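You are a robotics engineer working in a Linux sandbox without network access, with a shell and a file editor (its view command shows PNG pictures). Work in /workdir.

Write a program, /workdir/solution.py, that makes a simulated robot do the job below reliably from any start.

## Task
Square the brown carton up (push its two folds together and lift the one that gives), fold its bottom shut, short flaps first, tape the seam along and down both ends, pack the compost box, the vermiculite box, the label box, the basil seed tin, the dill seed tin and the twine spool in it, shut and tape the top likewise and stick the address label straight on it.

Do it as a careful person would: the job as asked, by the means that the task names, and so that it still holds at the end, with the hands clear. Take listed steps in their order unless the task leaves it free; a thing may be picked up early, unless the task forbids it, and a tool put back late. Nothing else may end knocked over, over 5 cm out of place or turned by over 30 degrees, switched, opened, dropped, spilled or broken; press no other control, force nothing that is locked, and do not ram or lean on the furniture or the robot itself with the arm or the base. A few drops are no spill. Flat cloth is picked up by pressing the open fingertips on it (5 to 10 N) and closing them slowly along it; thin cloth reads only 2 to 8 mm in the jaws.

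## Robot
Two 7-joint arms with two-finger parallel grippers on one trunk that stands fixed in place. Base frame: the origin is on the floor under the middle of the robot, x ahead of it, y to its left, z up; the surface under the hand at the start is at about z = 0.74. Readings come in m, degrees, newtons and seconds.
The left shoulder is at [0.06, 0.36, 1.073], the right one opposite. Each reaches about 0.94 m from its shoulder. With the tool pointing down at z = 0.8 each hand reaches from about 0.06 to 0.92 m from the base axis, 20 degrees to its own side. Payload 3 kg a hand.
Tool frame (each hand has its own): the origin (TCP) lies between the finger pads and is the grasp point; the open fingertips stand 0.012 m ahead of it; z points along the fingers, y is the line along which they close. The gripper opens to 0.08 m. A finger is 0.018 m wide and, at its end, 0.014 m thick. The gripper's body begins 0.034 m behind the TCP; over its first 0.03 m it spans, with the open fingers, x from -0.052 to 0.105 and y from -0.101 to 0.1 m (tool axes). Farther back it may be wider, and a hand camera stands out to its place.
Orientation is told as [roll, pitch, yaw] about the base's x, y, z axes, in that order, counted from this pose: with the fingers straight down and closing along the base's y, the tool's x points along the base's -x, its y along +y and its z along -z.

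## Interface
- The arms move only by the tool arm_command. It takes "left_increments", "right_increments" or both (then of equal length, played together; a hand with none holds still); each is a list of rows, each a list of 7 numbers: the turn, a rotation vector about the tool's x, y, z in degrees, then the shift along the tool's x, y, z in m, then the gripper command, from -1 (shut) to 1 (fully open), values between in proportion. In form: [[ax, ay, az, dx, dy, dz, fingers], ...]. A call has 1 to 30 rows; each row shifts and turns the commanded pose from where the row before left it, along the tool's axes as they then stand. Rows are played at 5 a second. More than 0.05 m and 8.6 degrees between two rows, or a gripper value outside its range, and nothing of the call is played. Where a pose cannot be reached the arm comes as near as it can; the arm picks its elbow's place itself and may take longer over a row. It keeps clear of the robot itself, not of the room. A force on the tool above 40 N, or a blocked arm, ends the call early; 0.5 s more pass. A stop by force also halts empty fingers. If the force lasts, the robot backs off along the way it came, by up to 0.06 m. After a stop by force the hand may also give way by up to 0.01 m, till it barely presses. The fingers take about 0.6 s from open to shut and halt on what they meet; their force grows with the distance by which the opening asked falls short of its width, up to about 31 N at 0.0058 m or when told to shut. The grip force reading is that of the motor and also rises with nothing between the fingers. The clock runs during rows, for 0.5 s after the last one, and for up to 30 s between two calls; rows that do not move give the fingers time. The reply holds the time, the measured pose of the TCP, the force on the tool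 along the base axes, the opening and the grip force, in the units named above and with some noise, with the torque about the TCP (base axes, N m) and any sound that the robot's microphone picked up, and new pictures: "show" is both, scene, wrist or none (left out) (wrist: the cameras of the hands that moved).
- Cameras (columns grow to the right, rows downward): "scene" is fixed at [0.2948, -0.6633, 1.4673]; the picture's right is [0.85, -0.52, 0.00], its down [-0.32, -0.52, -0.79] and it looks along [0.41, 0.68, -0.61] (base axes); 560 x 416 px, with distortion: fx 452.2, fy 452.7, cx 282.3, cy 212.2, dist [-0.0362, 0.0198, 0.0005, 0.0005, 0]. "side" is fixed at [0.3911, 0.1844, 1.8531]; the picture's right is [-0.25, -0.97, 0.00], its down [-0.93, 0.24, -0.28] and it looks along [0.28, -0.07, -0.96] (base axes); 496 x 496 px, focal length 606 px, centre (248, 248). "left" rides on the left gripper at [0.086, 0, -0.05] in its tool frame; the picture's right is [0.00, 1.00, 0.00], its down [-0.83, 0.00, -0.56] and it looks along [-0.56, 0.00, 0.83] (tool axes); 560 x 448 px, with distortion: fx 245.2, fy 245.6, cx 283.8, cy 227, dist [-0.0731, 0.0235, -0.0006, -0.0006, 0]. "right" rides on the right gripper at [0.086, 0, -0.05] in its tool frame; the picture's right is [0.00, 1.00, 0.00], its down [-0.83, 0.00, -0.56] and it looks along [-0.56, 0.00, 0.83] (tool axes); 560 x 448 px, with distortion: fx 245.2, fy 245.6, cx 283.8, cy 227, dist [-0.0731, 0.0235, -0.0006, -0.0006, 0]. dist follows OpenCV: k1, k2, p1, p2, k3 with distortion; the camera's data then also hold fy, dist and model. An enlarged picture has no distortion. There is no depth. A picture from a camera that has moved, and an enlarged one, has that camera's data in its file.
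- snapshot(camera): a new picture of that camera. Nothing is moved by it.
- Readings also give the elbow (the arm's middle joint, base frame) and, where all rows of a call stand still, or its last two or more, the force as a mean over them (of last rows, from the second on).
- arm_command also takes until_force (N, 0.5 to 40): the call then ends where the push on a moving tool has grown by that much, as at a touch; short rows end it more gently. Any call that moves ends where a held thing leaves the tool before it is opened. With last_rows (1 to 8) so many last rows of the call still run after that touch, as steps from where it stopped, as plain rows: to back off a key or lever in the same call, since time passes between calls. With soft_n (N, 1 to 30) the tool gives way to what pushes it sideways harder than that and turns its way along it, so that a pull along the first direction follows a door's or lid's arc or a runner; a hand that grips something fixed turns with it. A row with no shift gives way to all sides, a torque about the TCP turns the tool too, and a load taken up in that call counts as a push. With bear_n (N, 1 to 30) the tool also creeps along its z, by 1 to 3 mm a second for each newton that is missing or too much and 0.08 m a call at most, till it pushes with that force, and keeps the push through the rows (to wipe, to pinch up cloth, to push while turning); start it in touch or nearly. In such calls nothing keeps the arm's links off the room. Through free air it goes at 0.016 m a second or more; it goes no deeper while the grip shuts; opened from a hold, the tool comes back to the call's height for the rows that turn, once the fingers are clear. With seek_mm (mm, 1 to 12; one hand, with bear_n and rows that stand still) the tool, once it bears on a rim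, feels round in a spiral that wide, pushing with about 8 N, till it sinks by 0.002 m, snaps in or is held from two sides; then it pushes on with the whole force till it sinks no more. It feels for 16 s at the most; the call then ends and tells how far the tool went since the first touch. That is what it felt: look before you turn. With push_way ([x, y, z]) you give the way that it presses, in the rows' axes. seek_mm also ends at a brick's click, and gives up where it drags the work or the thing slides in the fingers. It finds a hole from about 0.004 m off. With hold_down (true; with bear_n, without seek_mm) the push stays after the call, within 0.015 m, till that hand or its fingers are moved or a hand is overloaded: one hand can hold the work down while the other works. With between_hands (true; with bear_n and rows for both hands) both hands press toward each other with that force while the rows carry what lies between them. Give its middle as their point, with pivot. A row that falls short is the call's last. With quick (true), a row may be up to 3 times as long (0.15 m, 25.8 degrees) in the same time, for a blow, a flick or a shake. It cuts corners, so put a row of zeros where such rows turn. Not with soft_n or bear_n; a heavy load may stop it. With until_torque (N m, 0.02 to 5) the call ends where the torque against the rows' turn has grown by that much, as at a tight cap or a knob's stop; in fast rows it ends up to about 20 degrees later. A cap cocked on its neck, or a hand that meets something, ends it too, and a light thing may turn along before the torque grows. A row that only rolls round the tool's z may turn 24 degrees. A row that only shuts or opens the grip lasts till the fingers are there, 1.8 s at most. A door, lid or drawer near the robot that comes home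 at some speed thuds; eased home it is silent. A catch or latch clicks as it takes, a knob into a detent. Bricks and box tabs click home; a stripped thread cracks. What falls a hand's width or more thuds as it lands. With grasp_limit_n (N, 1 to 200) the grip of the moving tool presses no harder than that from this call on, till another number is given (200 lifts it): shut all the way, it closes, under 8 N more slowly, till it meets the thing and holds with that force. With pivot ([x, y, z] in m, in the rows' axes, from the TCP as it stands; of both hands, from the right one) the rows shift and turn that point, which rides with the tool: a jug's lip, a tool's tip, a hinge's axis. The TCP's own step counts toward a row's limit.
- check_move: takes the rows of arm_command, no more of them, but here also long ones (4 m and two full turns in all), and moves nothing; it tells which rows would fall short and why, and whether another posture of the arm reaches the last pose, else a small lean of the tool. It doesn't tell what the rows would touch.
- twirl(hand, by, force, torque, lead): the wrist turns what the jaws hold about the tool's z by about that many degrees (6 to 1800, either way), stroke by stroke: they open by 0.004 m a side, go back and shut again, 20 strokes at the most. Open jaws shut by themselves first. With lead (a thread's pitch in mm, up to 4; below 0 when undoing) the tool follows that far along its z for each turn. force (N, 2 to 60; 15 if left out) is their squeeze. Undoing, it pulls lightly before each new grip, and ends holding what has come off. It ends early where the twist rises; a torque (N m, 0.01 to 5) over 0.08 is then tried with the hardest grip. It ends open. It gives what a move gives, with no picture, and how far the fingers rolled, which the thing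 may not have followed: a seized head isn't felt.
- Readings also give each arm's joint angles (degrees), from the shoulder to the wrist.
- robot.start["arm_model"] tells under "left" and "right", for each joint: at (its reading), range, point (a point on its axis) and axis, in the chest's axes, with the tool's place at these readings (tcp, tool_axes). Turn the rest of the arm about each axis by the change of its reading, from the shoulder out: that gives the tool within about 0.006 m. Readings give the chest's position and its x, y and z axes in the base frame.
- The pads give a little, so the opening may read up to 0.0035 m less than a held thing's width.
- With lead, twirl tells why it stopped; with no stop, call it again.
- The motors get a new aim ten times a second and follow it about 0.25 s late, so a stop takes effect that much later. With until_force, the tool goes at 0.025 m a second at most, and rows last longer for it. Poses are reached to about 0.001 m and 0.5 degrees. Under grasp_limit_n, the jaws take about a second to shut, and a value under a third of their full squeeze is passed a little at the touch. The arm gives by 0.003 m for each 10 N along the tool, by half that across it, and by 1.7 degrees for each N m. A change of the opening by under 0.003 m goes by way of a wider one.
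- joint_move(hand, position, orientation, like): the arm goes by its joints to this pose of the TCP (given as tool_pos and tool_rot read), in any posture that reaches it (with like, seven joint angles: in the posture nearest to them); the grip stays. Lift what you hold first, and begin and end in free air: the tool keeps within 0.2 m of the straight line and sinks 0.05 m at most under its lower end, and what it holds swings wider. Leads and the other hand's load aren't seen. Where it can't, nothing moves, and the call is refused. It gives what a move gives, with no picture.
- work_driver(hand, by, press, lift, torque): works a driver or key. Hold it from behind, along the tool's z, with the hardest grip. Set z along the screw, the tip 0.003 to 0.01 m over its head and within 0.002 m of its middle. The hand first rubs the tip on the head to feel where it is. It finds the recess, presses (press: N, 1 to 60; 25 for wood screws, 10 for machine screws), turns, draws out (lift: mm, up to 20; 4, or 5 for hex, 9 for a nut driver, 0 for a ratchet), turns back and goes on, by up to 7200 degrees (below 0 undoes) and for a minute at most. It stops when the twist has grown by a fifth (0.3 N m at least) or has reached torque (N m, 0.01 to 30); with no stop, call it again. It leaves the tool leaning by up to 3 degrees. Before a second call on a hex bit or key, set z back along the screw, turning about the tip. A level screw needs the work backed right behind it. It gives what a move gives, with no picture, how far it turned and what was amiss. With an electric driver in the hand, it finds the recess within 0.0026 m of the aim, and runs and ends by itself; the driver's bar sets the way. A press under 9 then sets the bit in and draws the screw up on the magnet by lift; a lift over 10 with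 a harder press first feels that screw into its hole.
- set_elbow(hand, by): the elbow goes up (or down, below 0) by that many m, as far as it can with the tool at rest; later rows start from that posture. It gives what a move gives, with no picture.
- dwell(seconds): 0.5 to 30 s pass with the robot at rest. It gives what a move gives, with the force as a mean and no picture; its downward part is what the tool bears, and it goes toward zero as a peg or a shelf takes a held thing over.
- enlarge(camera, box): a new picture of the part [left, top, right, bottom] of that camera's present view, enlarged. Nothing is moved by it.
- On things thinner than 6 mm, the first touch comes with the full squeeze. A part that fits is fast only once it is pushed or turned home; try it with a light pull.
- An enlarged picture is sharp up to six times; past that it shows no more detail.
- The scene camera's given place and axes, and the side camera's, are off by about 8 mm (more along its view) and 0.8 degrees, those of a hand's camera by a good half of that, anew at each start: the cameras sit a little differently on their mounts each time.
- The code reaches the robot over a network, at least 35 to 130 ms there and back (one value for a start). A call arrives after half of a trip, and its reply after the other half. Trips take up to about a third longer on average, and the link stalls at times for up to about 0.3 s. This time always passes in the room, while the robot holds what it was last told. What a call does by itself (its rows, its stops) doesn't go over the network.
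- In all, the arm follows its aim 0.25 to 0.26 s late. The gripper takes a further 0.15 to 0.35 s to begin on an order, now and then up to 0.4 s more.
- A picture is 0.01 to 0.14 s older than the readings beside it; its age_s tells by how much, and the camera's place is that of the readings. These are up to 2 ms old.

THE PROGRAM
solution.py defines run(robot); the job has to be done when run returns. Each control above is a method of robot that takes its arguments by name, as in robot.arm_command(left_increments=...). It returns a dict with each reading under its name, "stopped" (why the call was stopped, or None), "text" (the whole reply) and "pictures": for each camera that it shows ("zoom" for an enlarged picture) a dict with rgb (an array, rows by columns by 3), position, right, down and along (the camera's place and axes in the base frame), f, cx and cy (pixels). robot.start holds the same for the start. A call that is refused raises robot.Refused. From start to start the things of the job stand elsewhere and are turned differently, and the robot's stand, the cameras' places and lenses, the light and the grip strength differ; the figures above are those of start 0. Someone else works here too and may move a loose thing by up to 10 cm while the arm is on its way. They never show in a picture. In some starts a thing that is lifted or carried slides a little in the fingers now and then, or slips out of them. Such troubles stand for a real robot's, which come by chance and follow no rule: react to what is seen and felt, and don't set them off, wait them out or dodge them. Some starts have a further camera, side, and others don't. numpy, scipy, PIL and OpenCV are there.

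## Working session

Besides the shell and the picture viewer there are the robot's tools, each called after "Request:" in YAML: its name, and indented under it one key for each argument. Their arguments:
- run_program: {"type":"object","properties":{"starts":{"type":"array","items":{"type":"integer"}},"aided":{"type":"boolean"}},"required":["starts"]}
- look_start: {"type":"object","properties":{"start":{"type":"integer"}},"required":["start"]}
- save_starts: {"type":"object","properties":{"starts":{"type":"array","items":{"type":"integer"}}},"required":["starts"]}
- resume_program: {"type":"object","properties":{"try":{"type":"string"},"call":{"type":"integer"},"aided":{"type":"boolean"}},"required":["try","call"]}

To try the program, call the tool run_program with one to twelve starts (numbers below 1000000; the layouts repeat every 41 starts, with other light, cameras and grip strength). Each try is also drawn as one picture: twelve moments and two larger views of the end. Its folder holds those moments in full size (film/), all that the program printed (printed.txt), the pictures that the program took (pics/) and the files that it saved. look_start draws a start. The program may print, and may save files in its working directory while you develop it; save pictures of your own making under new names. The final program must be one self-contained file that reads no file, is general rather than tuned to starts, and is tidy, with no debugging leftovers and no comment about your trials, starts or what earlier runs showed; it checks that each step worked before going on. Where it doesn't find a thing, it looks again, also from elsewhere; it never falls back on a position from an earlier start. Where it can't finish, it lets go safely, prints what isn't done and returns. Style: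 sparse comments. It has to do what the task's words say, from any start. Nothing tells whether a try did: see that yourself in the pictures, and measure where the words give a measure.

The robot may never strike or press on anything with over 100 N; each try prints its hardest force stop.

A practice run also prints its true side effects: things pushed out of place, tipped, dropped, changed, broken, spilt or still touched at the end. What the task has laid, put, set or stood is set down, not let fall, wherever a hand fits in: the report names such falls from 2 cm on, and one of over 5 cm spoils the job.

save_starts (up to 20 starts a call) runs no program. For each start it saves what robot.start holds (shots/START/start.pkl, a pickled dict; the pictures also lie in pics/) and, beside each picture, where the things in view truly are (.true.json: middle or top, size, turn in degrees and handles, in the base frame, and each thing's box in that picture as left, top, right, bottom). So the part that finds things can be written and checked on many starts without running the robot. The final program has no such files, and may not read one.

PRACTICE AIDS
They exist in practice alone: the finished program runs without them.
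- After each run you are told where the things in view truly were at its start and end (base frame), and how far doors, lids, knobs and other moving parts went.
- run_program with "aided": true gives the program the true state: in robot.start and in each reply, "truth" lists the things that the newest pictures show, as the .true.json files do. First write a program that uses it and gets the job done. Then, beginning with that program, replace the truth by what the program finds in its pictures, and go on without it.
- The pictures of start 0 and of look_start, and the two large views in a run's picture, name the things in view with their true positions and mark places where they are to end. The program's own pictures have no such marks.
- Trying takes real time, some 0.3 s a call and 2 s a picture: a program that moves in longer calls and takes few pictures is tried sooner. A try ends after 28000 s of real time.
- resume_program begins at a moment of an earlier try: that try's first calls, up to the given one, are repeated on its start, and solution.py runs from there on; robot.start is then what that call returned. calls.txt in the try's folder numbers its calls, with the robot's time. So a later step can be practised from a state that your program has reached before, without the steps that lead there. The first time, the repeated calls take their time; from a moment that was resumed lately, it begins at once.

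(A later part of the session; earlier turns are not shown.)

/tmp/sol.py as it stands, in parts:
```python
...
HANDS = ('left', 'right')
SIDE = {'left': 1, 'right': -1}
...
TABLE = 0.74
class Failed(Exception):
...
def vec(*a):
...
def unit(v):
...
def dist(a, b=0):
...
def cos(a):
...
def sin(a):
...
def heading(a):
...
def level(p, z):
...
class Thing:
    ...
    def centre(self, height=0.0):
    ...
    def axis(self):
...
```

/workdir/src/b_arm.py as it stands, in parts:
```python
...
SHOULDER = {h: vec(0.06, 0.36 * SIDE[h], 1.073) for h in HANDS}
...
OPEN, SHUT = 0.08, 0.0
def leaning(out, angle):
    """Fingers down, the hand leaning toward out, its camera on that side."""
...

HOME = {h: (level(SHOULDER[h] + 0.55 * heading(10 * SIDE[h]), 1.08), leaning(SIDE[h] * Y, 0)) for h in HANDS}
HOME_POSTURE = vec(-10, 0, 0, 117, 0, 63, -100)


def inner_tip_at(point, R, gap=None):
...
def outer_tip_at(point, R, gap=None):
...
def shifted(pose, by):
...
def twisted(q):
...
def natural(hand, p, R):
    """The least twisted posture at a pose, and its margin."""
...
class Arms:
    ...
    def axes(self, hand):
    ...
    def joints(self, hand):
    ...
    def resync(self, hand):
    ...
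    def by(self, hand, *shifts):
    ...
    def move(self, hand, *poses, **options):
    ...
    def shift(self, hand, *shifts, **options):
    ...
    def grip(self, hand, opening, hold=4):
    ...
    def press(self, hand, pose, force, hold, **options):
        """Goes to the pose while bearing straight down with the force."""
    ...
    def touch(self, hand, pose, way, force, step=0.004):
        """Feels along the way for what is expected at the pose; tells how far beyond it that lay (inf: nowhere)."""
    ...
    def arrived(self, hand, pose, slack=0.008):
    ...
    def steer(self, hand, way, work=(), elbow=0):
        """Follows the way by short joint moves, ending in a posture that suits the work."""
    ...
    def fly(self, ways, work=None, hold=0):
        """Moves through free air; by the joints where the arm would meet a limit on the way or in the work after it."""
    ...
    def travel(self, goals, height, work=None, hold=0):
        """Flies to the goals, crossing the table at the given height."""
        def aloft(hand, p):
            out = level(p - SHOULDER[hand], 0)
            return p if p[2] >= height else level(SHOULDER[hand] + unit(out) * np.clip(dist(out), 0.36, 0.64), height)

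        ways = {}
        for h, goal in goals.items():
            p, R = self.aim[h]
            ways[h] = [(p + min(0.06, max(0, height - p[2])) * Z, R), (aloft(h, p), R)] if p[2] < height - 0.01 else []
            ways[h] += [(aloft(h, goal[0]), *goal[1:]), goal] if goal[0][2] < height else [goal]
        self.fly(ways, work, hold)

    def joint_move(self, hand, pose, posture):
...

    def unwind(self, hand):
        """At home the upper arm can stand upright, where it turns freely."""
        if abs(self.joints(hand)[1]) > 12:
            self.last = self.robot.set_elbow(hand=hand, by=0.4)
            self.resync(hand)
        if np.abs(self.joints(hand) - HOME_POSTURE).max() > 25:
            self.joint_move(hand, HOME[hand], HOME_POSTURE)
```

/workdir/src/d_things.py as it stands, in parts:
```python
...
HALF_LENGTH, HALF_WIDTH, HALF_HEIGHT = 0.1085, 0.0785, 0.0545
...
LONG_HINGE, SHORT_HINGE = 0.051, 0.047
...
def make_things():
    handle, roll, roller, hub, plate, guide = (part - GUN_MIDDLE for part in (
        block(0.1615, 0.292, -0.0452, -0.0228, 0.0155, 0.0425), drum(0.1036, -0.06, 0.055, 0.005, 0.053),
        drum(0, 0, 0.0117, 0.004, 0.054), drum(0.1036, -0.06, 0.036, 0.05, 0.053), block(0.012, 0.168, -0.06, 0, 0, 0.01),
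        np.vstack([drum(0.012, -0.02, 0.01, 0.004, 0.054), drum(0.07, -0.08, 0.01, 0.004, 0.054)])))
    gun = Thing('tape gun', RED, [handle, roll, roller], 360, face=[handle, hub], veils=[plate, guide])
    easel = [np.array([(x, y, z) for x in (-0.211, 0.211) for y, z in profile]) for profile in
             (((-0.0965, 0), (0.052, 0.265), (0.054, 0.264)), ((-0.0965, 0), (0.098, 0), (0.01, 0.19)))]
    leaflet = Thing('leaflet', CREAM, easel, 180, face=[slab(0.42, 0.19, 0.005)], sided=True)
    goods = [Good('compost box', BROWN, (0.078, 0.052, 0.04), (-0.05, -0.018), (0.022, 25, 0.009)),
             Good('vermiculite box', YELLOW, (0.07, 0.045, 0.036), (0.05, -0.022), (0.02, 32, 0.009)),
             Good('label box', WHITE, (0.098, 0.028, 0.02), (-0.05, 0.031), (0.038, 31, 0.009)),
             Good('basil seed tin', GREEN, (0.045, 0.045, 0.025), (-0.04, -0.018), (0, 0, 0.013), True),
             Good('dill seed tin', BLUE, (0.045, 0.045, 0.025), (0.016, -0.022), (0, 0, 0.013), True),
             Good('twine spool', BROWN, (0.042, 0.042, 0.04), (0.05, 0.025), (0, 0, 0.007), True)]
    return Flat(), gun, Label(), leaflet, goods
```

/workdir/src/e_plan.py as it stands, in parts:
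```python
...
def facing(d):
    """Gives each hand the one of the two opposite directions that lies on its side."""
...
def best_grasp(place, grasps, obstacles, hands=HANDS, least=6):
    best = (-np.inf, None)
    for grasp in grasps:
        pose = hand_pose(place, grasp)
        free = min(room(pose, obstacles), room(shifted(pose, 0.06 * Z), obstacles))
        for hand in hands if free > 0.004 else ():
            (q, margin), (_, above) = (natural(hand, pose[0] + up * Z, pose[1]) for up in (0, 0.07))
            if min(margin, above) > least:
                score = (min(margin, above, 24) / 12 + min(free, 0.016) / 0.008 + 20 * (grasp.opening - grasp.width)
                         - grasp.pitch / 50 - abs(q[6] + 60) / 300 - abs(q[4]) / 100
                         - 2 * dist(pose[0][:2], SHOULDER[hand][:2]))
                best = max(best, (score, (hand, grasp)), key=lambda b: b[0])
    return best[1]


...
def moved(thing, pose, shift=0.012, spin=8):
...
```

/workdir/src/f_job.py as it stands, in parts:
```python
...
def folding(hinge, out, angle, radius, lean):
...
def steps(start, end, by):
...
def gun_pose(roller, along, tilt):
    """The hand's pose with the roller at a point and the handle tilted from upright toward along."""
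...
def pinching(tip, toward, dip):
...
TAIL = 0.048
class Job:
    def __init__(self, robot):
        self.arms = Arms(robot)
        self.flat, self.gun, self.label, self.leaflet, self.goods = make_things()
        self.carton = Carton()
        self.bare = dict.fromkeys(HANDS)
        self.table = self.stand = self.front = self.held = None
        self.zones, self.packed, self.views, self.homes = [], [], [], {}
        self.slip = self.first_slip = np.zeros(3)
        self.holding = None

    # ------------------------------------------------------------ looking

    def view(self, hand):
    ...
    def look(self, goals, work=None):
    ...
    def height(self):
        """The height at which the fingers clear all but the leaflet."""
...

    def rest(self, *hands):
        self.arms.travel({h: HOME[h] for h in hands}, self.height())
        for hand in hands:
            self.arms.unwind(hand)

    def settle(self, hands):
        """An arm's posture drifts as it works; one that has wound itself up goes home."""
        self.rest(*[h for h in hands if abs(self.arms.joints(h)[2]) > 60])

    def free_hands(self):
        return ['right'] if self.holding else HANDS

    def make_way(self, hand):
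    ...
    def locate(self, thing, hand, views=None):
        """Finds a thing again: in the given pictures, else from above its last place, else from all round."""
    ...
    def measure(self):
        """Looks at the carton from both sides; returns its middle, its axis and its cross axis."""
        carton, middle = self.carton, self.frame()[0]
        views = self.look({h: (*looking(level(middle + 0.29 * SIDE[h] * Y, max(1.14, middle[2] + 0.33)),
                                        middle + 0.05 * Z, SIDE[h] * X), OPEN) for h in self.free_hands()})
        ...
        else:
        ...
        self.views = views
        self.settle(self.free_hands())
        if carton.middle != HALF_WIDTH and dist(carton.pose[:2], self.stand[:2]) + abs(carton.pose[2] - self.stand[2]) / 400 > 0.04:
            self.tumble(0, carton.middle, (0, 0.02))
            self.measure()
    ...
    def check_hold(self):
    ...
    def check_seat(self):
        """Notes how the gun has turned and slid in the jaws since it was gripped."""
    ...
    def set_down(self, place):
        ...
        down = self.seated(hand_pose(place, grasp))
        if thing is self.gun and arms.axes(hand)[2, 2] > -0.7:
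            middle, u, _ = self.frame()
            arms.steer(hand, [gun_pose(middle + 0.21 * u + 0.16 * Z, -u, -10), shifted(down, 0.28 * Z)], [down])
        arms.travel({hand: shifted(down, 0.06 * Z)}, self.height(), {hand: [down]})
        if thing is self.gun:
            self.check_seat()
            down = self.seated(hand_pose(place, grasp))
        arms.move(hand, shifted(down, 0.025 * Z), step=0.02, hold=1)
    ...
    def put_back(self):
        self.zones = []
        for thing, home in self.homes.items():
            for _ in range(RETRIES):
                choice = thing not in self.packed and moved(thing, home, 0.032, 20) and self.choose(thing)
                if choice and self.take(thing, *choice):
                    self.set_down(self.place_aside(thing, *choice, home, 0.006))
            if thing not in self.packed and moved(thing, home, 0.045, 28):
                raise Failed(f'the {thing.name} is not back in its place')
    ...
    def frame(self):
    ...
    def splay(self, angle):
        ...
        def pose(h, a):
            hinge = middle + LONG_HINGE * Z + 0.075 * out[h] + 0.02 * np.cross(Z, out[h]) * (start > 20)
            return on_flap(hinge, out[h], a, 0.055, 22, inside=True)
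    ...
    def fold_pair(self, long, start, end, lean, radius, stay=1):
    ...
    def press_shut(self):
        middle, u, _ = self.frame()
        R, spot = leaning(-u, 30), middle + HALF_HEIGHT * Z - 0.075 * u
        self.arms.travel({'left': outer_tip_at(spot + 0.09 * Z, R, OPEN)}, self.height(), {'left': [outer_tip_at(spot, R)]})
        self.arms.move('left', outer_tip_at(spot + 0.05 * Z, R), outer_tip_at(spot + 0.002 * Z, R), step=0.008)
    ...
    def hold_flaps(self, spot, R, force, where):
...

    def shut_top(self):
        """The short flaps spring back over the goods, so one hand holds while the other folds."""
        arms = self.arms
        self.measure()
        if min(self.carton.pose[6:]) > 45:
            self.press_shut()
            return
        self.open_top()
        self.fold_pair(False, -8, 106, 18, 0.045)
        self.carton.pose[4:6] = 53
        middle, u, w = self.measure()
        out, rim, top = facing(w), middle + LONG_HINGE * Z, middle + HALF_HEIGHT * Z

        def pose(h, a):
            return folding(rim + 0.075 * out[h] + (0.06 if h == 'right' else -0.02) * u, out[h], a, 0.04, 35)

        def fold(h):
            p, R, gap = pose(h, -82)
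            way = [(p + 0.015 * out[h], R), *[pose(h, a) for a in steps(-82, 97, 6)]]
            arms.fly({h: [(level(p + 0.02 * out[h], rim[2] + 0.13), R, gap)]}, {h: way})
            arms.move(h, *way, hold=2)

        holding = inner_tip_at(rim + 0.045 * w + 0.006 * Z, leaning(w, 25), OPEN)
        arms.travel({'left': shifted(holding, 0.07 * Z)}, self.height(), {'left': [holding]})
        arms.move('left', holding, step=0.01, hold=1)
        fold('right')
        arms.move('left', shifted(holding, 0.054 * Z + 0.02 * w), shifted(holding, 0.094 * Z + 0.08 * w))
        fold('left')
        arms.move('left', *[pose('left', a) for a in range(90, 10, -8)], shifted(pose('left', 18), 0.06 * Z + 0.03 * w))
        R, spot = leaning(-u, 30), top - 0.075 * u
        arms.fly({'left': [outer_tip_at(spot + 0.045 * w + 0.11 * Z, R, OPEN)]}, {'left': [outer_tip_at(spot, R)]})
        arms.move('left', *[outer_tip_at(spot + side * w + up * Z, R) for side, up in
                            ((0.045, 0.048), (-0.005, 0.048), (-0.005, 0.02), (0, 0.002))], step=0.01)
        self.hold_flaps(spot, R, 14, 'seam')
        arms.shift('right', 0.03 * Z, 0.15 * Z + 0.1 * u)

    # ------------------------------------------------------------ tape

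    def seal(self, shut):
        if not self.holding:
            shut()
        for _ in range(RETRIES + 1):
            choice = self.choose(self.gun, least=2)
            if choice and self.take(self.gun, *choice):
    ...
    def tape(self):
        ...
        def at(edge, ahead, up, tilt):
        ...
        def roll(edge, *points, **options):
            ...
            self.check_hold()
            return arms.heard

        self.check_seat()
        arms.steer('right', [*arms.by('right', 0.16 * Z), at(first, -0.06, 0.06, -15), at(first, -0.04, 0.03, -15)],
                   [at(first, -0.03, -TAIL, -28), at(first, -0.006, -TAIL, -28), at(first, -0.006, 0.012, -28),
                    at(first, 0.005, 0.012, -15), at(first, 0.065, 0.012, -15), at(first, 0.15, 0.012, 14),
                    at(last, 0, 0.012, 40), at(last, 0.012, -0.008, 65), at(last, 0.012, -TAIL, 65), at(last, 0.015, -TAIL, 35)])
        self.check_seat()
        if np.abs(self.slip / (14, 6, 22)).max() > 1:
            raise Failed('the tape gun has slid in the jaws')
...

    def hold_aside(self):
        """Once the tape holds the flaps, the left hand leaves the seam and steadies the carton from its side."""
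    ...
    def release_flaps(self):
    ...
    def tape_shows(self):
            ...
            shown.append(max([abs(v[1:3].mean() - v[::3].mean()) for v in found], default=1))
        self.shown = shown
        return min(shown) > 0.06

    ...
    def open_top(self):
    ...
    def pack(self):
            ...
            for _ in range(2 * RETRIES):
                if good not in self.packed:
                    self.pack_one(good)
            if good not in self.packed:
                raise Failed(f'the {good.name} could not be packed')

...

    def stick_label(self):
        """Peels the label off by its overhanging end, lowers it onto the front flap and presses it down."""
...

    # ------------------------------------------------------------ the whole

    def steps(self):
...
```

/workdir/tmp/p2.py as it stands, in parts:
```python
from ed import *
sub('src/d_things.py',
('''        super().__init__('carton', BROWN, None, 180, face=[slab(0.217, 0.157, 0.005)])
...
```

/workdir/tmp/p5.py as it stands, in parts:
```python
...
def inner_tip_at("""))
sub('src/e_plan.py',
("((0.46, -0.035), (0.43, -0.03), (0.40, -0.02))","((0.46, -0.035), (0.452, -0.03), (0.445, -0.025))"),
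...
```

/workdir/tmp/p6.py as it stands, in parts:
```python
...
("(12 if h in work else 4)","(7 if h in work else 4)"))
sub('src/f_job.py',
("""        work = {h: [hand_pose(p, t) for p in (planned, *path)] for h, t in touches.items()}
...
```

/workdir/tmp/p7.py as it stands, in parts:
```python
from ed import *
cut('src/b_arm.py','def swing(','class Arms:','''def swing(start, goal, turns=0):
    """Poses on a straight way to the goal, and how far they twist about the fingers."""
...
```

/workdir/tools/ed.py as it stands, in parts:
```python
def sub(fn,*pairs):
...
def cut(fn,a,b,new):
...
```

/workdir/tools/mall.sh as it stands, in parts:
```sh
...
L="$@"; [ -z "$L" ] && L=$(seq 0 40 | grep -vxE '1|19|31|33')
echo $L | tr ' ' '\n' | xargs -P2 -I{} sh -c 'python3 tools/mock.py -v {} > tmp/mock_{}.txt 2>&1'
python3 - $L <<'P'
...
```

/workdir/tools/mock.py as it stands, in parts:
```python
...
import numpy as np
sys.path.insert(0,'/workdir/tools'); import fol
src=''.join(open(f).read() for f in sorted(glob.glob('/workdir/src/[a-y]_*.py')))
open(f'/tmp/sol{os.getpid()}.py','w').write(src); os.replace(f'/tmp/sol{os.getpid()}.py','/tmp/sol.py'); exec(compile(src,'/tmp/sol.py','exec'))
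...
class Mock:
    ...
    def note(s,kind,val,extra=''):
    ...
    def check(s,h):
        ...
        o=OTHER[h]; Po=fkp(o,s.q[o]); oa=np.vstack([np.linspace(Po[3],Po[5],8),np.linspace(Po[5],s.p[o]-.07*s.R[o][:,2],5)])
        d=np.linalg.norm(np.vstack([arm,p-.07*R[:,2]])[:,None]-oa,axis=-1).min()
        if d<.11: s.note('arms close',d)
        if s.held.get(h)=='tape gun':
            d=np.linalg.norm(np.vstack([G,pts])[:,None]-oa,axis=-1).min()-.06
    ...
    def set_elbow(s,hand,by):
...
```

View /workdir/tmp/a.png

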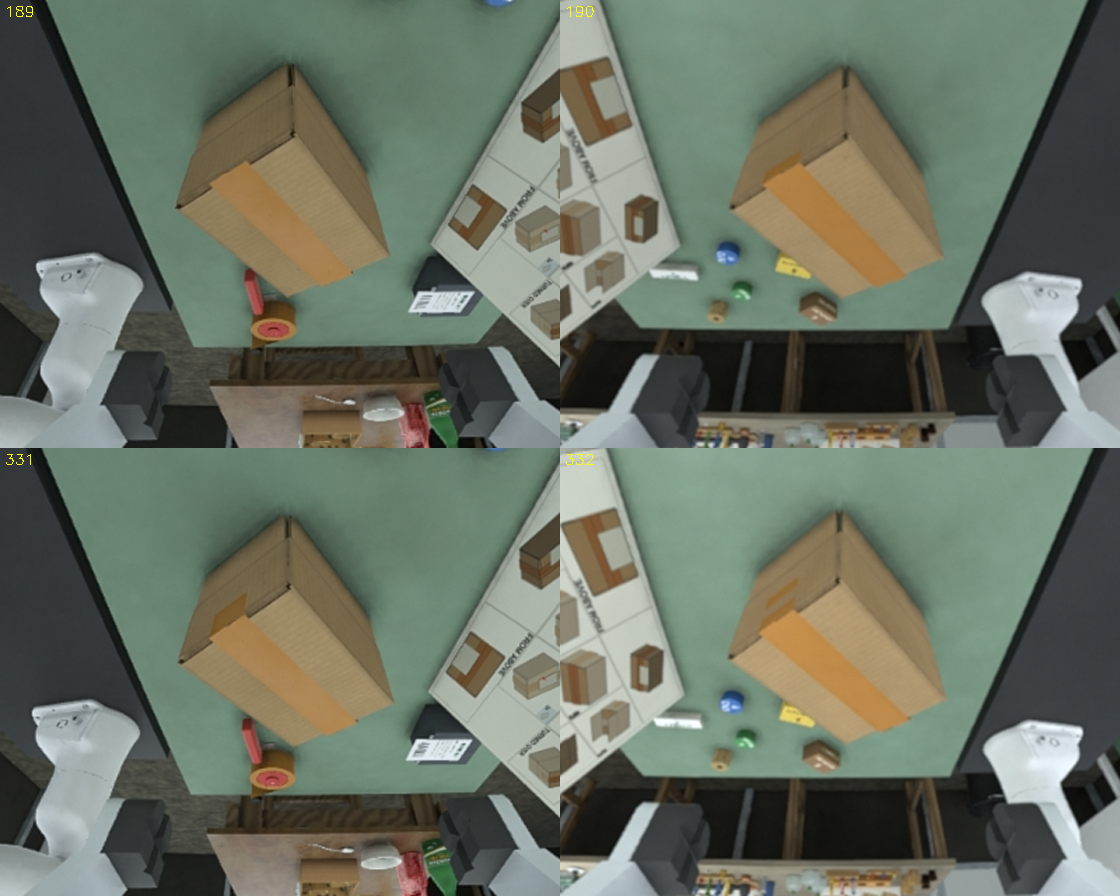

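```bash
cd /workdir
cat tools/exp.py; tools/tp.sh 050_start9 'pack_one:17(59|60|61|6[0-9])' | cut -c1-120; tools/tp.sh 050_start13 'pack_one' 425 460 | cut -c1-120; sed -n '583,600p' runs/050_start13/log.txt | grep -E 'follow|find' | cut -c1-200
```

```text
"""exp.py FILE [RUN STEP]: solution.py = src + dev spy + FILE (defines experiment(job))"""
import sys,glob
src=''.join(open(f).read() for f in sorted(glob.glob('/workdir/src/[a-y]_*.py')))
res=glob.glob(f'/workdir/runs/{sys.argv[2]}')[0]+f'/state{sys.argv[3]}.pkl' if len(sys.argv)>2 else None
src+=open('/workdir/src/z_dev.py').read()+f'LAST=12\nRESUME={res!r}\n'+open(sys.argv[1]).read()+'\nJob.steps=lambda job:[("experiment",lambda:None)]*'+(sys.argv[3] if res else '0')+'+[("experiment",lambda:experiment(job))]\nJob.attempt=lambda job,step:step()\n'
compile(src,'solution.py','exec'); open('/workdir/solution.py','w').write(src)
213 pack:1742>pack_one:1759 r [-52,-16,848] F[1,0,-2] 051
214 pack_one:1760>touch:333 r [-53,-18,812] F[0,0,0] 051 " row 12 :  changed by as much as was aske
215 pack_one:1762>grip:323 r [-52,-17,812] F[0,-1,2] 058
216 pack:1742>pack_one:1765 r [-52,-17,1002] F[-1,0,0] 058
226 pack:1742>pack_one:1759 l [49,-21,845] F[0,-1,0] 043
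227 pack_one:1760>touch:333 l [50,-21,811] F[-1,1,2] 043 " row 11 :  changed by as much as was aske
228 pack_one:1762>grip:323 l [49,-21,811] F[0,1,2] 051
229 pack:1742>pack_one:1765 l [49,-23,1003] F[0,0,-1] 051
237 pack:1742>pack_one:1759 l [-47,32,845] F[0,0,1] 027
238 pack_one:1760>touch:333 l [-49,33,812] F[0,0,2] 027 " row 11 :  changed by as much as was aske
239 pack_one:1762>grip:323 l [-49,33,813] F[1,-1,1] 034
240 pack:1742>pack_one:1765 l [-52,33,1004] F[0,-1,-1] 034
248 pack:1742>pack_one:1759 l [-39,-17,846] F[0,0,0] 043
249 pack_one:1760>touch:333 l [-40,-17,811] F[-1,0,2] 043 " row 12 :  changed by as much as was aske
250 pack_one:1762>grip:323 l [-41,-18,812] F[0,0,1] 051
251 pack:1742>pack_one:1765 l [-40,-19,1004] F[0,-1,0] 051
260 pack:1742>pack_one:1759 l [16,-21,845] F[0,0,-1] 043
261 pack_one:1760>touch:333 l [16,-21,811] F[0,0,1] 043 " row 11 :  changed by as much as was aske
262 pack_one:1762>grip:323 l [16,-21,811] F[1,1,2] 051
263 pack:1742>pack_one:1765 l [14,-22,1000] F[1,0,-1] 051
271 pack:1742>pack_one:1759 l [50,24,847] F[0,0,-1] 040
272 pack_one:1760>touch:333 l [50,26,810] F[0,0,2] 040 " row 12 :  changed by as much as was aske
273 pack_one:1762>grip:323 l [50,25,811] F[1,0,2] 048
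274 pack:1742>pack_one:1765 l [49,26,1002] F[0,0,-1] 048
425 take:1225>grip:323 l [-51,315,767] F[0,0,2] 043
426 pack_one:1753>take:1231 l [-50,316,837] F[-1,1,-1] 043
427 pack_one:1758>travel:400 l [16,-26,1001] F[-1,1,0] 043
428 pack:1742>pack_one:1759 l [17,-23,846] F[0,0,1] 043
429 pack_one:1760>touch:333 l [16,-23,811] F[2,-1,2] 043 " row 12 :  changed by as much as was aske
430 pack_one:1762>grip:323 l [16,-23,811] F[0,1,2] 051
431 pack:1742>pack_one:1765 l [15,-25,1001] F[0,0,-1] 051
432 approach:1209>travel:400 l [-180,495,826] F[1,0,0] 064
434 pack_one:1753>take:1223 l [-179,494,812] F[0,0,1] 064
435 pack_one:1753>take:1224 l [-179,493,784] F[0,1,0] 064
436 take:1225>grip:323 l [-179,493,785] F[0,-1,0] 041
437 pack_one:1753>take:1231 l [-178,491,854] F[1,0,0] 041
438 pack_one:1758>travel:400 l [-1,102,999] F[2,-3,0] 000 thud,  row 16 : the held thing left the to
449 rest:1092>travel:400 r [427,-124,1082] F[-1,0,1] 080
451 approach:1209>travel:400 l [-105,259,821] F[0,1,0] 064
453 pack_one:1753>take:1223 l [-106,258,807] F[1,0,0] 064
454 pack_one:1753>take:1224 l [-106,260,785] F[0,0,1] 064
455 take:1225>grip:323 l [-106,261,785] F[0,0,0] 041
456 pack_one:1753>take:1231 l [-106,260,856] F[0,0,0] 041
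457 pack_one:1758>travel:400 l [50,23,1001] F[0,0,0] 041
458 pack:1742>pack_one:1759 l [52,25,845] F[0,1,0] 041
459 pack_one:1760>touch:333 l [52,24,811] F[1,0,1] 041 " row 11 :  changed by as much as was aske
460 pack_one:1762>grip:323 l [51,23,811] F[-1,0,1] 048
    follow twine spool False [0.5461, 0.0288, -13.268] [0.0, 0.0] err(mm,deg) [-65.9, -172.2] -43.3 tilt 0 age 0 
    find twine spool True [0.6127, 0.2012, -4.058] [1.0, 1.0] err(mm,deg) [0.7, 0.2] -34.1 tilt 0 age 0 
    follow carton True [0.4591, -0.0361, -55.3052, -0.5132, 2.6229, 2.8046, -73.7977, -72.9827] [0.94, 0.9] err(mm,deg) [0.2, -0.1] -0.3 tilt 90 age 0 btf=-74 bw=91 ftf=-74 ltf=0 lw=89 rtf=-0 rw=89
```

```bash
cd /workdir; cat > tmp/p8.py <<'E'
from ed import *
sub('src/b_arm.py',
('''HOME = {h: (level(SHOULDER[h] + 0.55 * heading(10 * SIDE[h]), 1.08), leaning(SIDE[h] * Y, 0)) for h in HANDS}
HOME_POSTURE = vec(-10, 0, 0, 117, 0, 63, -100)
''','''def home(hand, outward):
    """A pose at which the upper arm can stand upright and turn freely, and that posture."""
    place = level(SHOULDER[hand] + 0.55 * heading(outward * SIDE[hand]), 1.08)
    return (place, leaning(SIDE[hand] * Y, 0)), vec(-outward, 0, 0, 117, 0, 63, -90 - outward)
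'''),
('''        def aloft(hand, p):
            out = level(p - SHOULDER[hand], 0)
            return p if p[2] >= height else level(SHOULDER[hand] + unit(out) * np.clip(dist(out), 0.36, 0.64), height)
''','''        def aloft(hand, p, R):
            out = level(p - SHOULDER[hand], 0)
            least = 0.36 + max(0, 0.2 * R[:, 2] @ unit(out))
            return p if p[2] >= height else level(SHOULDER[hand] + unit(out) * np.clip(dist(out), least, 0.64), height)
'''),
('(aloft(h, p), R)]','(aloft(h, p, R), R)]'),('aloft(h, goal[0])','aloft(h, *goal[:2])'))
cut('src/b_arm.py','    def unwind(self, hand):',None,'''    def unwind(self, hand, outward):
        """Takes an arm that is at home into its home posture."""
        pose, posture = home(hand, outward)
        if abs(self.joints(hand)[1]) > 25:
            self.last = self.robot.set_elbow(hand=hand, by=0.4)
            self.resync(hand)
        if np.abs(self.joints(hand) - posture).max() > 12:
            self.joint_move(hand, shifted(pose, 0.04 * Z), posture)

    def untwist(self, hand):
        """An arm's posture drifts as it works; tells whether it could be set right on the spot."""
        q, posture = self.joints(hand), natural(hand, *self.aim[hand])[0]
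        off = np.inf if posture is None else np.abs(q - posture).max()
        return off < 12 or off < 75 and self.joint_move(hand, self.aim[hand], posture)
''') if False else None
s=open('src/b_arm.py').read(); s=s[:s.index('    def unwind(self, hand):')]+'''    def unwind(self, hand, outward):
        """Takes an arm that is at home into its home posture."""
        pose, posture = home(hand, outward)
        if abs(self.joints(hand)[1]) > 25:
            self.last = self.robot.set_elbow(hand=hand, by=0.4)
            self.resync(hand)
        if np.abs(self.joints(hand) - posture).max() > 12:
            self.joint_move(hand, shifted(pose, 0.04 * Z), posture)

    def untwist(self, hand):
        """An arm's posture drifts as it works; tells whether it could be set right on the spot."""
        q, posture = self.joints(hand), natural(hand, *self.aim[hand])[0]
        off = np.inf if posture is None else np.abs(q - posture).max()
        return off < 12 or off < 75 and self.joint_move(hand, self.aim[hand], posture)
'''; open('src/b_arm.py','w').write(s)
sub('src/e_plan.py',('if min(margin, above) > least:','if min(margin, above) > least and twisted(q[None])[0] < 45 / least:'))
sub('src/d_things.py',('(0.022, 25, 0.009)','(0.022, 27, 0.009)'),('(0.02, 32, 0.009)','(0.02, 33, 0.009)'),('(0.038, 31, 0.009)','(0.038, 34, 0.009)'))
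sub('src/f_job.py',
('''    def rest(self, *hands):
        self.arms.travel({h: HOME[h] for h in hands}, self.height())
        for hand in hands:
            self.arms.unwind(hand)
''','''    def rest(self, *hands, outward=10):
        self.arms.travel({h: home(h, outward)[0] for h in hands}, self.height())
        for hand in hands:
            self.arms.unwind(hand, outward)
'''),
('''        """An arm's posture drifts as it works; one that has wound itself up goes home."""
''',''),
('''        return ['right'] if self.holding else HANDS
''','''        return ['right'] if self.holding else ['left'] if self.peeled else HANDS
'''),
('''        self.holding = None

    # ---''','''        self.holding, self.peeled = None, False

    # ---'''),
('''        self.settle(self.free_hands())
        if carton.middle != HALF_WIDTH and dist(carton.pose[:2], self.stand[:2]) + abs(carton.pose[2] - self.stand[2]) / 400 > 0.04:
''','''        self.rest(*[h for h in self.free_hands() if not self.arms.untwist(h)])
        astray = dist(carton.pose[:2], self.stand[:2]) + abs(carton.pose[2] - self.stand[2]) / 400
        if astray > 0.03 and carton.middle != HALF_WIDTH and self.free_hands() == HANDS:
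'''),
('''        if thing is self.gun and arms.axes(hand)[2, 2] > -0.7:
            middle, u, _ = self.frame()
            arms.steer(hand, [gun_pose(middle + 0.21 * u + 0.16 * Z, -u, -10), shifted(down, 0.28 * Z)], [down])
''','''        if thing is self.gun and arms.axes(hand)[2, 2] > -0.7:
            middle, u, _ = self.frame()
            arms.steer(hand, [gun_pose(middle + 0.21 * u + 0.16 * Z, -u, -10), home(hand, 0)[0]])
            arms.unwind(hand, 0)
'''),
('for thing, home in self.homes.items():','for thing, place in self.homes.items():'),
('moved(thing, home, 0.032, 20)','moved(thing, place, 0.032, 20)'),('*choice, home, 0.006)','*choice, place, 0.006)'),('moved(thing, home, 0.045, 28)','moved(thing, place, 0.045, 28)'),
('0.02 * np.cross(Z, out[h]) * (start > 20)','0.04 * np.cross(Z, out[h]) * (start > 20)'),
('''        R, spot = leaning(-u, 30), middle + HALF_HEIGHT * Z - 0.075 * u
''','''        R, spot = leaning(-u, 30), middle + HALF_HEIGHT * Z - 0.085 * u
'''))
cut('src/f_job.py','    def shut_top(self):','    # ------------------------------------------------------------ tape','''    def shut_top(self):
        """The short flaps spring back over the goods, so one hand holds while the other folds."""
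        arms = self.arms
        if min(self.carton.pose[6:]) > 45:
            self.press_shut()
            return
        fresh = min(self.carton.pose[6:]) < 8
        if fresh:
            self.open_top()
            self.fold_pair(False, -8, 106, 18, 0.045)
            self.carton.pose[4:6] = 53
            self.measure()
        middle, u, w = self.frame()
        out, rim, top = facing(w), middle + LONG_HINGE * Z, middle + HALF_HEIGHT * Z

        def pose(h, a):
            return *folding(rim + 0.075 * out[h] + (0.076 if h == 'right' else -0.035) * u, out[h], a, 0.04, 35)[:2], 0.01

        def fold(h, start):
            p, R, gap = pose(h, start)
            way = [(p + 0.015 * out[h], R), *[pose(h, a) for a in steps(start, 97, 6)]]
            arms.fly({h: [(level(p + 0.02 * out[h], rim[2] + 0.13), R, gap)]}, {h: way})
            arms.move(h, *way, hold=2)

        if fresh:
            holding = inner_tip_at(rim + 0.045 * w + 0.006 * Z, leaning(w, 25), OPEN)
            arms.travel({'left': shifted(holding, 0.07 * Z)}, self.height(), {'left': [holding]})
            arms.move('left', holding, step=0.01, hold=1)
            fold('right', -82)
            arms.move('left', shifted(holding, 0.054 * Z + 0.02 * w), shifted(holding, 0.094 * Z + 0.08 * w))
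            fold('left', -82)
            arms.move('left', *[pose('left', a) for a in range(90, 10, -8)], shifted(pose('left', 18), 0.06 * Z + 0.03 * w))
        else:
            fold('right', 0)
        R, spot = leaning(-u, 30), top - 0.085 * u
        arms.fly({'left': [outer_tip_at(spot + 0.045 * w + 0.11 * Z, R, OPEN)]}, {'left': [outer_tip_at(spot, R)]})
        arms.move('left', *[outer_tip_at(spot + side * w + up * Z, R) for side, up in
                            ((0.045, 0.048), (-0.005, 0.048), (-0.005, 0.02), (0, 0.002))], step=0.01)
        self.hold_flaps(spot, R, 14, 'seam')
        arms.shift('right', 0.03 * Z + 0.005 * u, 0.15 * Z + 0.1 * u)

''')
sub('src/f_job.py',
('''        if not self.holding:
            shut()
''','''        if not self.holding:
            shut()
        self.measure()
'''),
('''            if good not in self.packed:
                raise Failed(f'the {good.name} could not be packed')
''','''            if good not in self.packed:
                raise Failed(f'the {good.name} could not be packed')
        self.measure()
'''),
('''        self.shown = shown
        return min(shown) > 0.06''','''        self.shown = shown
        return min(shown) > 0.22'''))
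cut('src/f_job.py','        self.check_seat()\n        arms.steer(\'right\', [*arms.by','    def hold_aside','''        self.rest('right', outward=0)
        self.check_hold()
        arms.steer('right', [at(first, -0.06, 0.06, -15), at(first, -0.04, 0.03, -25)],
                   [at(first, -0.03, -TAIL, -45), at(first, -0.006, -TAIL, -45), at(first, -0.006, 0.012, -45),
                    at(first, 0.005, 0.012, -15), at(first, 0.065, 0.012, -15), at(first, 0.15, 0.012, 14),
                    at(last, 0, 0.012, 40), at(last, 0.022, -0.004, 65), at(last, 0.012, -TAIL, 65), at(last, 0.015, -TAIL, 31)])
        self.check_seat()
        if np.abs(self.slip / (14, 6, 22)).max() > 1:
            raise Failed('the tape gun has slid in the jaws')
        roll(first, (-0.028, -TAIL, -45), step=0.02, hold=2)
        first = first - u * meet(at(first, -0.012, -TAIL, -45), -u)
        roll(first, (-0.005, -TAIL, -45), step=0.003, hold=3)
        roll(first, (-0.005, -0.004, -45), step=0.005, hold=2)
        roll(first, (-0.008, 0.003, -45), (-0.009, 0.01, -38), (-0.005, 0.016, -26), (0.002, 0.016, -15),
             (0.005, 0.012, -15), step=0.004, sweep=3)
        arms.press('right', arms.aim['right'], 6, 4)
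        arms.press('right', shifted(arms.aim['right'], -0.06 * u), 6, 2, step=0.004)
        if 'rip' not in arms.heard or 'snap' in arms.heard:
            raise Failed('the tape did not take on the flaps')
        if self.holding == 'seam':
            self.hold_aside()
        up = arms.place('right')[2] - at(first, 0, 0, -15)[0][2]
        for ahead, tilt in ((-0.127, -8), (-0.097, 2), (-0.067, 14), (-0.037, 26), (-0.007, 38)):
            arms.press('right', at(last, ahead, up, tilt), 6, 3, step=0.006, sweep=2)
            self.check_hold()
            if not arms.arrived('right', at(last, ahead, 0.012, tilt), 0.014):
                raise Failed('the roller did not follow the seam')
            up = arms.place('right')[2] - at(last, 0, 0, tilt)[0][2]
        last = last + (up - 0.011) * Z
        roll(last, (0.004, 0.01, 44), (0.016, 0.007, 54), (0.023, -0.004, 65), step=0.004, sweep=2.5, hold=1)
        last = last + u * meet(at(last, 0.012, -0.004, 65), u)
        roll(last, (0.007, -0.008, 65), (0.006, -0.014, 65), (0.006, -TAIL, 65), step=0.004, hold=2)
        for ahead, tilt in ((0.011, 50), (0.01, 41), (0.011, 36), (0.012, 31)):
            if 'snap' in roll(last, (ahead, -TAIL, tilt), step=0.006, sweep=2, hold=2):
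                break
        roll(last, (0.035, -TAIL, 41), step=0.01)
        self.release_flaps()
        arms.move('right', at(last, 0.035, 0.03, 41), gun_pose(top + 0.07 * Z - 0.03 * w, -u, 10), step=0.03)

''')
sub('src/f_job.py',('''            return arms.heard

''','''            return arms.heard

        def meet(pose, way):
            beyond = arms.touch('right', pose, 0.016 * way, 2, 0.002)
            if abs(beyond) > 0.013:
                raise Failed('the roller did not meet the end of the carton')
            return beyond

'''))
cut('src/f_job.py','    def stick_label(self):','    # ------------------------------------------------------------ the whole','''    def peel_label(self):
        """Pinches the label's overhanging end and draws it off its liner."""
        arms, label = self.arms, self.label

        def end(ahead, up):
            return pinching(label.centre(0.08 + up) + (ahead - 0.043) * label.axis(), label.axis(), 45)

        self.rest('left')
        views = self.look({'right': (*end(-0.05, 0.06), 0.03)}, {'right': [end(0, 0), end(0, 0.145)]})
        self.locate(label, 'right', views)
        arms.travel({'right': (*end(-0.04, 0.002), 0.03)}, arms.place('right')[2] - 0.01)
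        arms.move('right', end(0, 0.002), step=0.01, hold=1)
        arms.move('right', (*end(0, -0.003), SHUT), hold=5)
        self.peeled = True
        arms.move('right', end(0, 0.01), end(0.005, 0.035), end(0.01, 0.065), end(0, 0.105), end(-0.04, 0.145), step=0.01)

    def stick_label(self):
        """Lowers the hanging label onto the front flap, far end first, and presses it down."""
        arms = self.arms
        if not self.peeled:
            self.peel_label()
        middle, u, w = self.measure()
        spot, R = middle + (HALF_HEIGHT - 0.0005) * Z + 0.036 * np.sign(self.front @ w) * w, leaning(-u, 25)

        def lowering(angle):
            dip = max(angle, 45)
            free = 0.105 * (1 - math.radians(dip - angle) ** 2 / 10)
            return pinching(spot - 0.057 * u + free * (cos(angle) * u + sin(angle) * Z), -u, dip)

        def dab(ahead, up):
            return outer_tip_at(spot - ahead * u + up * Z, R, 0.03)

        arms.travel({'left': dab(0.24, 0.08)}, self.height(), {'left': [dab(0.047, 0), dab(-0.05, 0)]})
        arms.travel({'right': pinching(spot - 0.057 * u + 0.14 * Z, -u, 90)}, TABLE + 0.24,
                    {'right': [lowering(75), lowering(45), lowering(14)]}, hold=4)
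        self.view('left')
        arms.move('right', shifted(lowering(75), 0.02 * Z), step=0.01, hold=2)
        arms.move('right', lowering(75), step=0.004, hold=2)
        arms.move('right', *map(lowering, steps(70, 14, -5)), hold=2)
        self.view('left')
        arms.move('left', dab(0.08, 0.03), dab(0.045, 0.008), step=0.02)
        arms.move('left', dab(0.045, -0.003), step=0.004, hold=2)
        arms.grip('right', 0.012, 5)
        self.peeled = False
        arms.shift('right', 0.04 * u, step=0.004)
        arms.shift('right', 0.1 * Z + 0.14 * u)
        for ahead in (0.025, 0.005, -0.015, -0.035, -0.05):
            arms.move('left', *arms.by('left', 0.015 * Z), dab(ahead, 0.01))
            arms.move('left', dab(ahead, -0.003), step=0.005, hold=2)
        arms.shift('left', 0.03 * Z)
        self.measure()

''')
E
PYTHONPATH=tools python3 tmp/p8.py; python3 - <<'E'
import sys; sys.path.insert(0,'tools')
from ed import *
sub('tools/mock.py',("import fol\n","import fol,arm2\n"),
("""        d=np.linalg.norm(np.vstack([arm,p-.07*R[:,2]])[:,None]-oa,axis=-1).min()
        if d<.11: s.note('arms close',d)
""","""        d=arm2.gap(s.q['left'],s.q['right'],s.g['left'],s.g['right'])
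        if d[0]<.05: s.note('arms close '+d[1]+'/'+d[2],d[0])
"""))
E
tools/mall.sh 0 9 25 36
```

```text
["9 FAILED stick the label on the left arm did not get into its posture ['stick_label:1823', 'travel:403', 'fly:385', 'steer:369']"]
3 done; times 919 940
seal:1642>shut_top:1636 arms close w6/fore 4 (0.046, '0') 0,9,25,36
seal:1642>shut_top:1625 arms close w6/w6 4 (0.041, '0') 0,9,25,36
seal:1642>shut_top:1633 arms close w6/w6 4 (0.015, '0') 0,9,25,36
seal:1642>shut_top:1636 arms close w6/w6 4 (0.018, '0') 0,9,25,36
shut_top:1635>hold_flaps:1590 arms close w6/w6 4 (0.016, '0') 0,9,25,36
shut_bottom:1575>fold_pair:1565 arms close w6/w7 4 (0.017, '0') 0,9,25,36
bring_flat:1384>approach:1219 arms close w7/w6 1 (0.041, '9') 9
stick_label:1823 left REFUSED 1 (-0.119, '9') 9
stick_label:1823 left SHORT 1 (-1.0, '9') 9
stand_up:1518>measure:1194 left jm swing 2 (-0.058, '0') 0,36
stick_label:1823 left margin j4 4 (1.591, '9') 0,9,25,36
seal:1650>tape:1683 right REFUSED 4 (-0.119, '0') 0,9,25,36
take:1230>approach:1219 right hand near carton 1 (0.001, '36') 36
seal:1650>tape:1683 right jm swing 4 (-0.12, '0') 0,9,25,36
seal:1655>set_down:1273 right jm swing 4 (-0.081, '0') 0,9,25,36
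shut_bottom:1571>splay:1544 right margin j4 4 (4.667, '0') 0,9,25,36
shut_bottom:1571>splay:1545 right margin j4 4 (4.667, '0') 0,9,25,36
```

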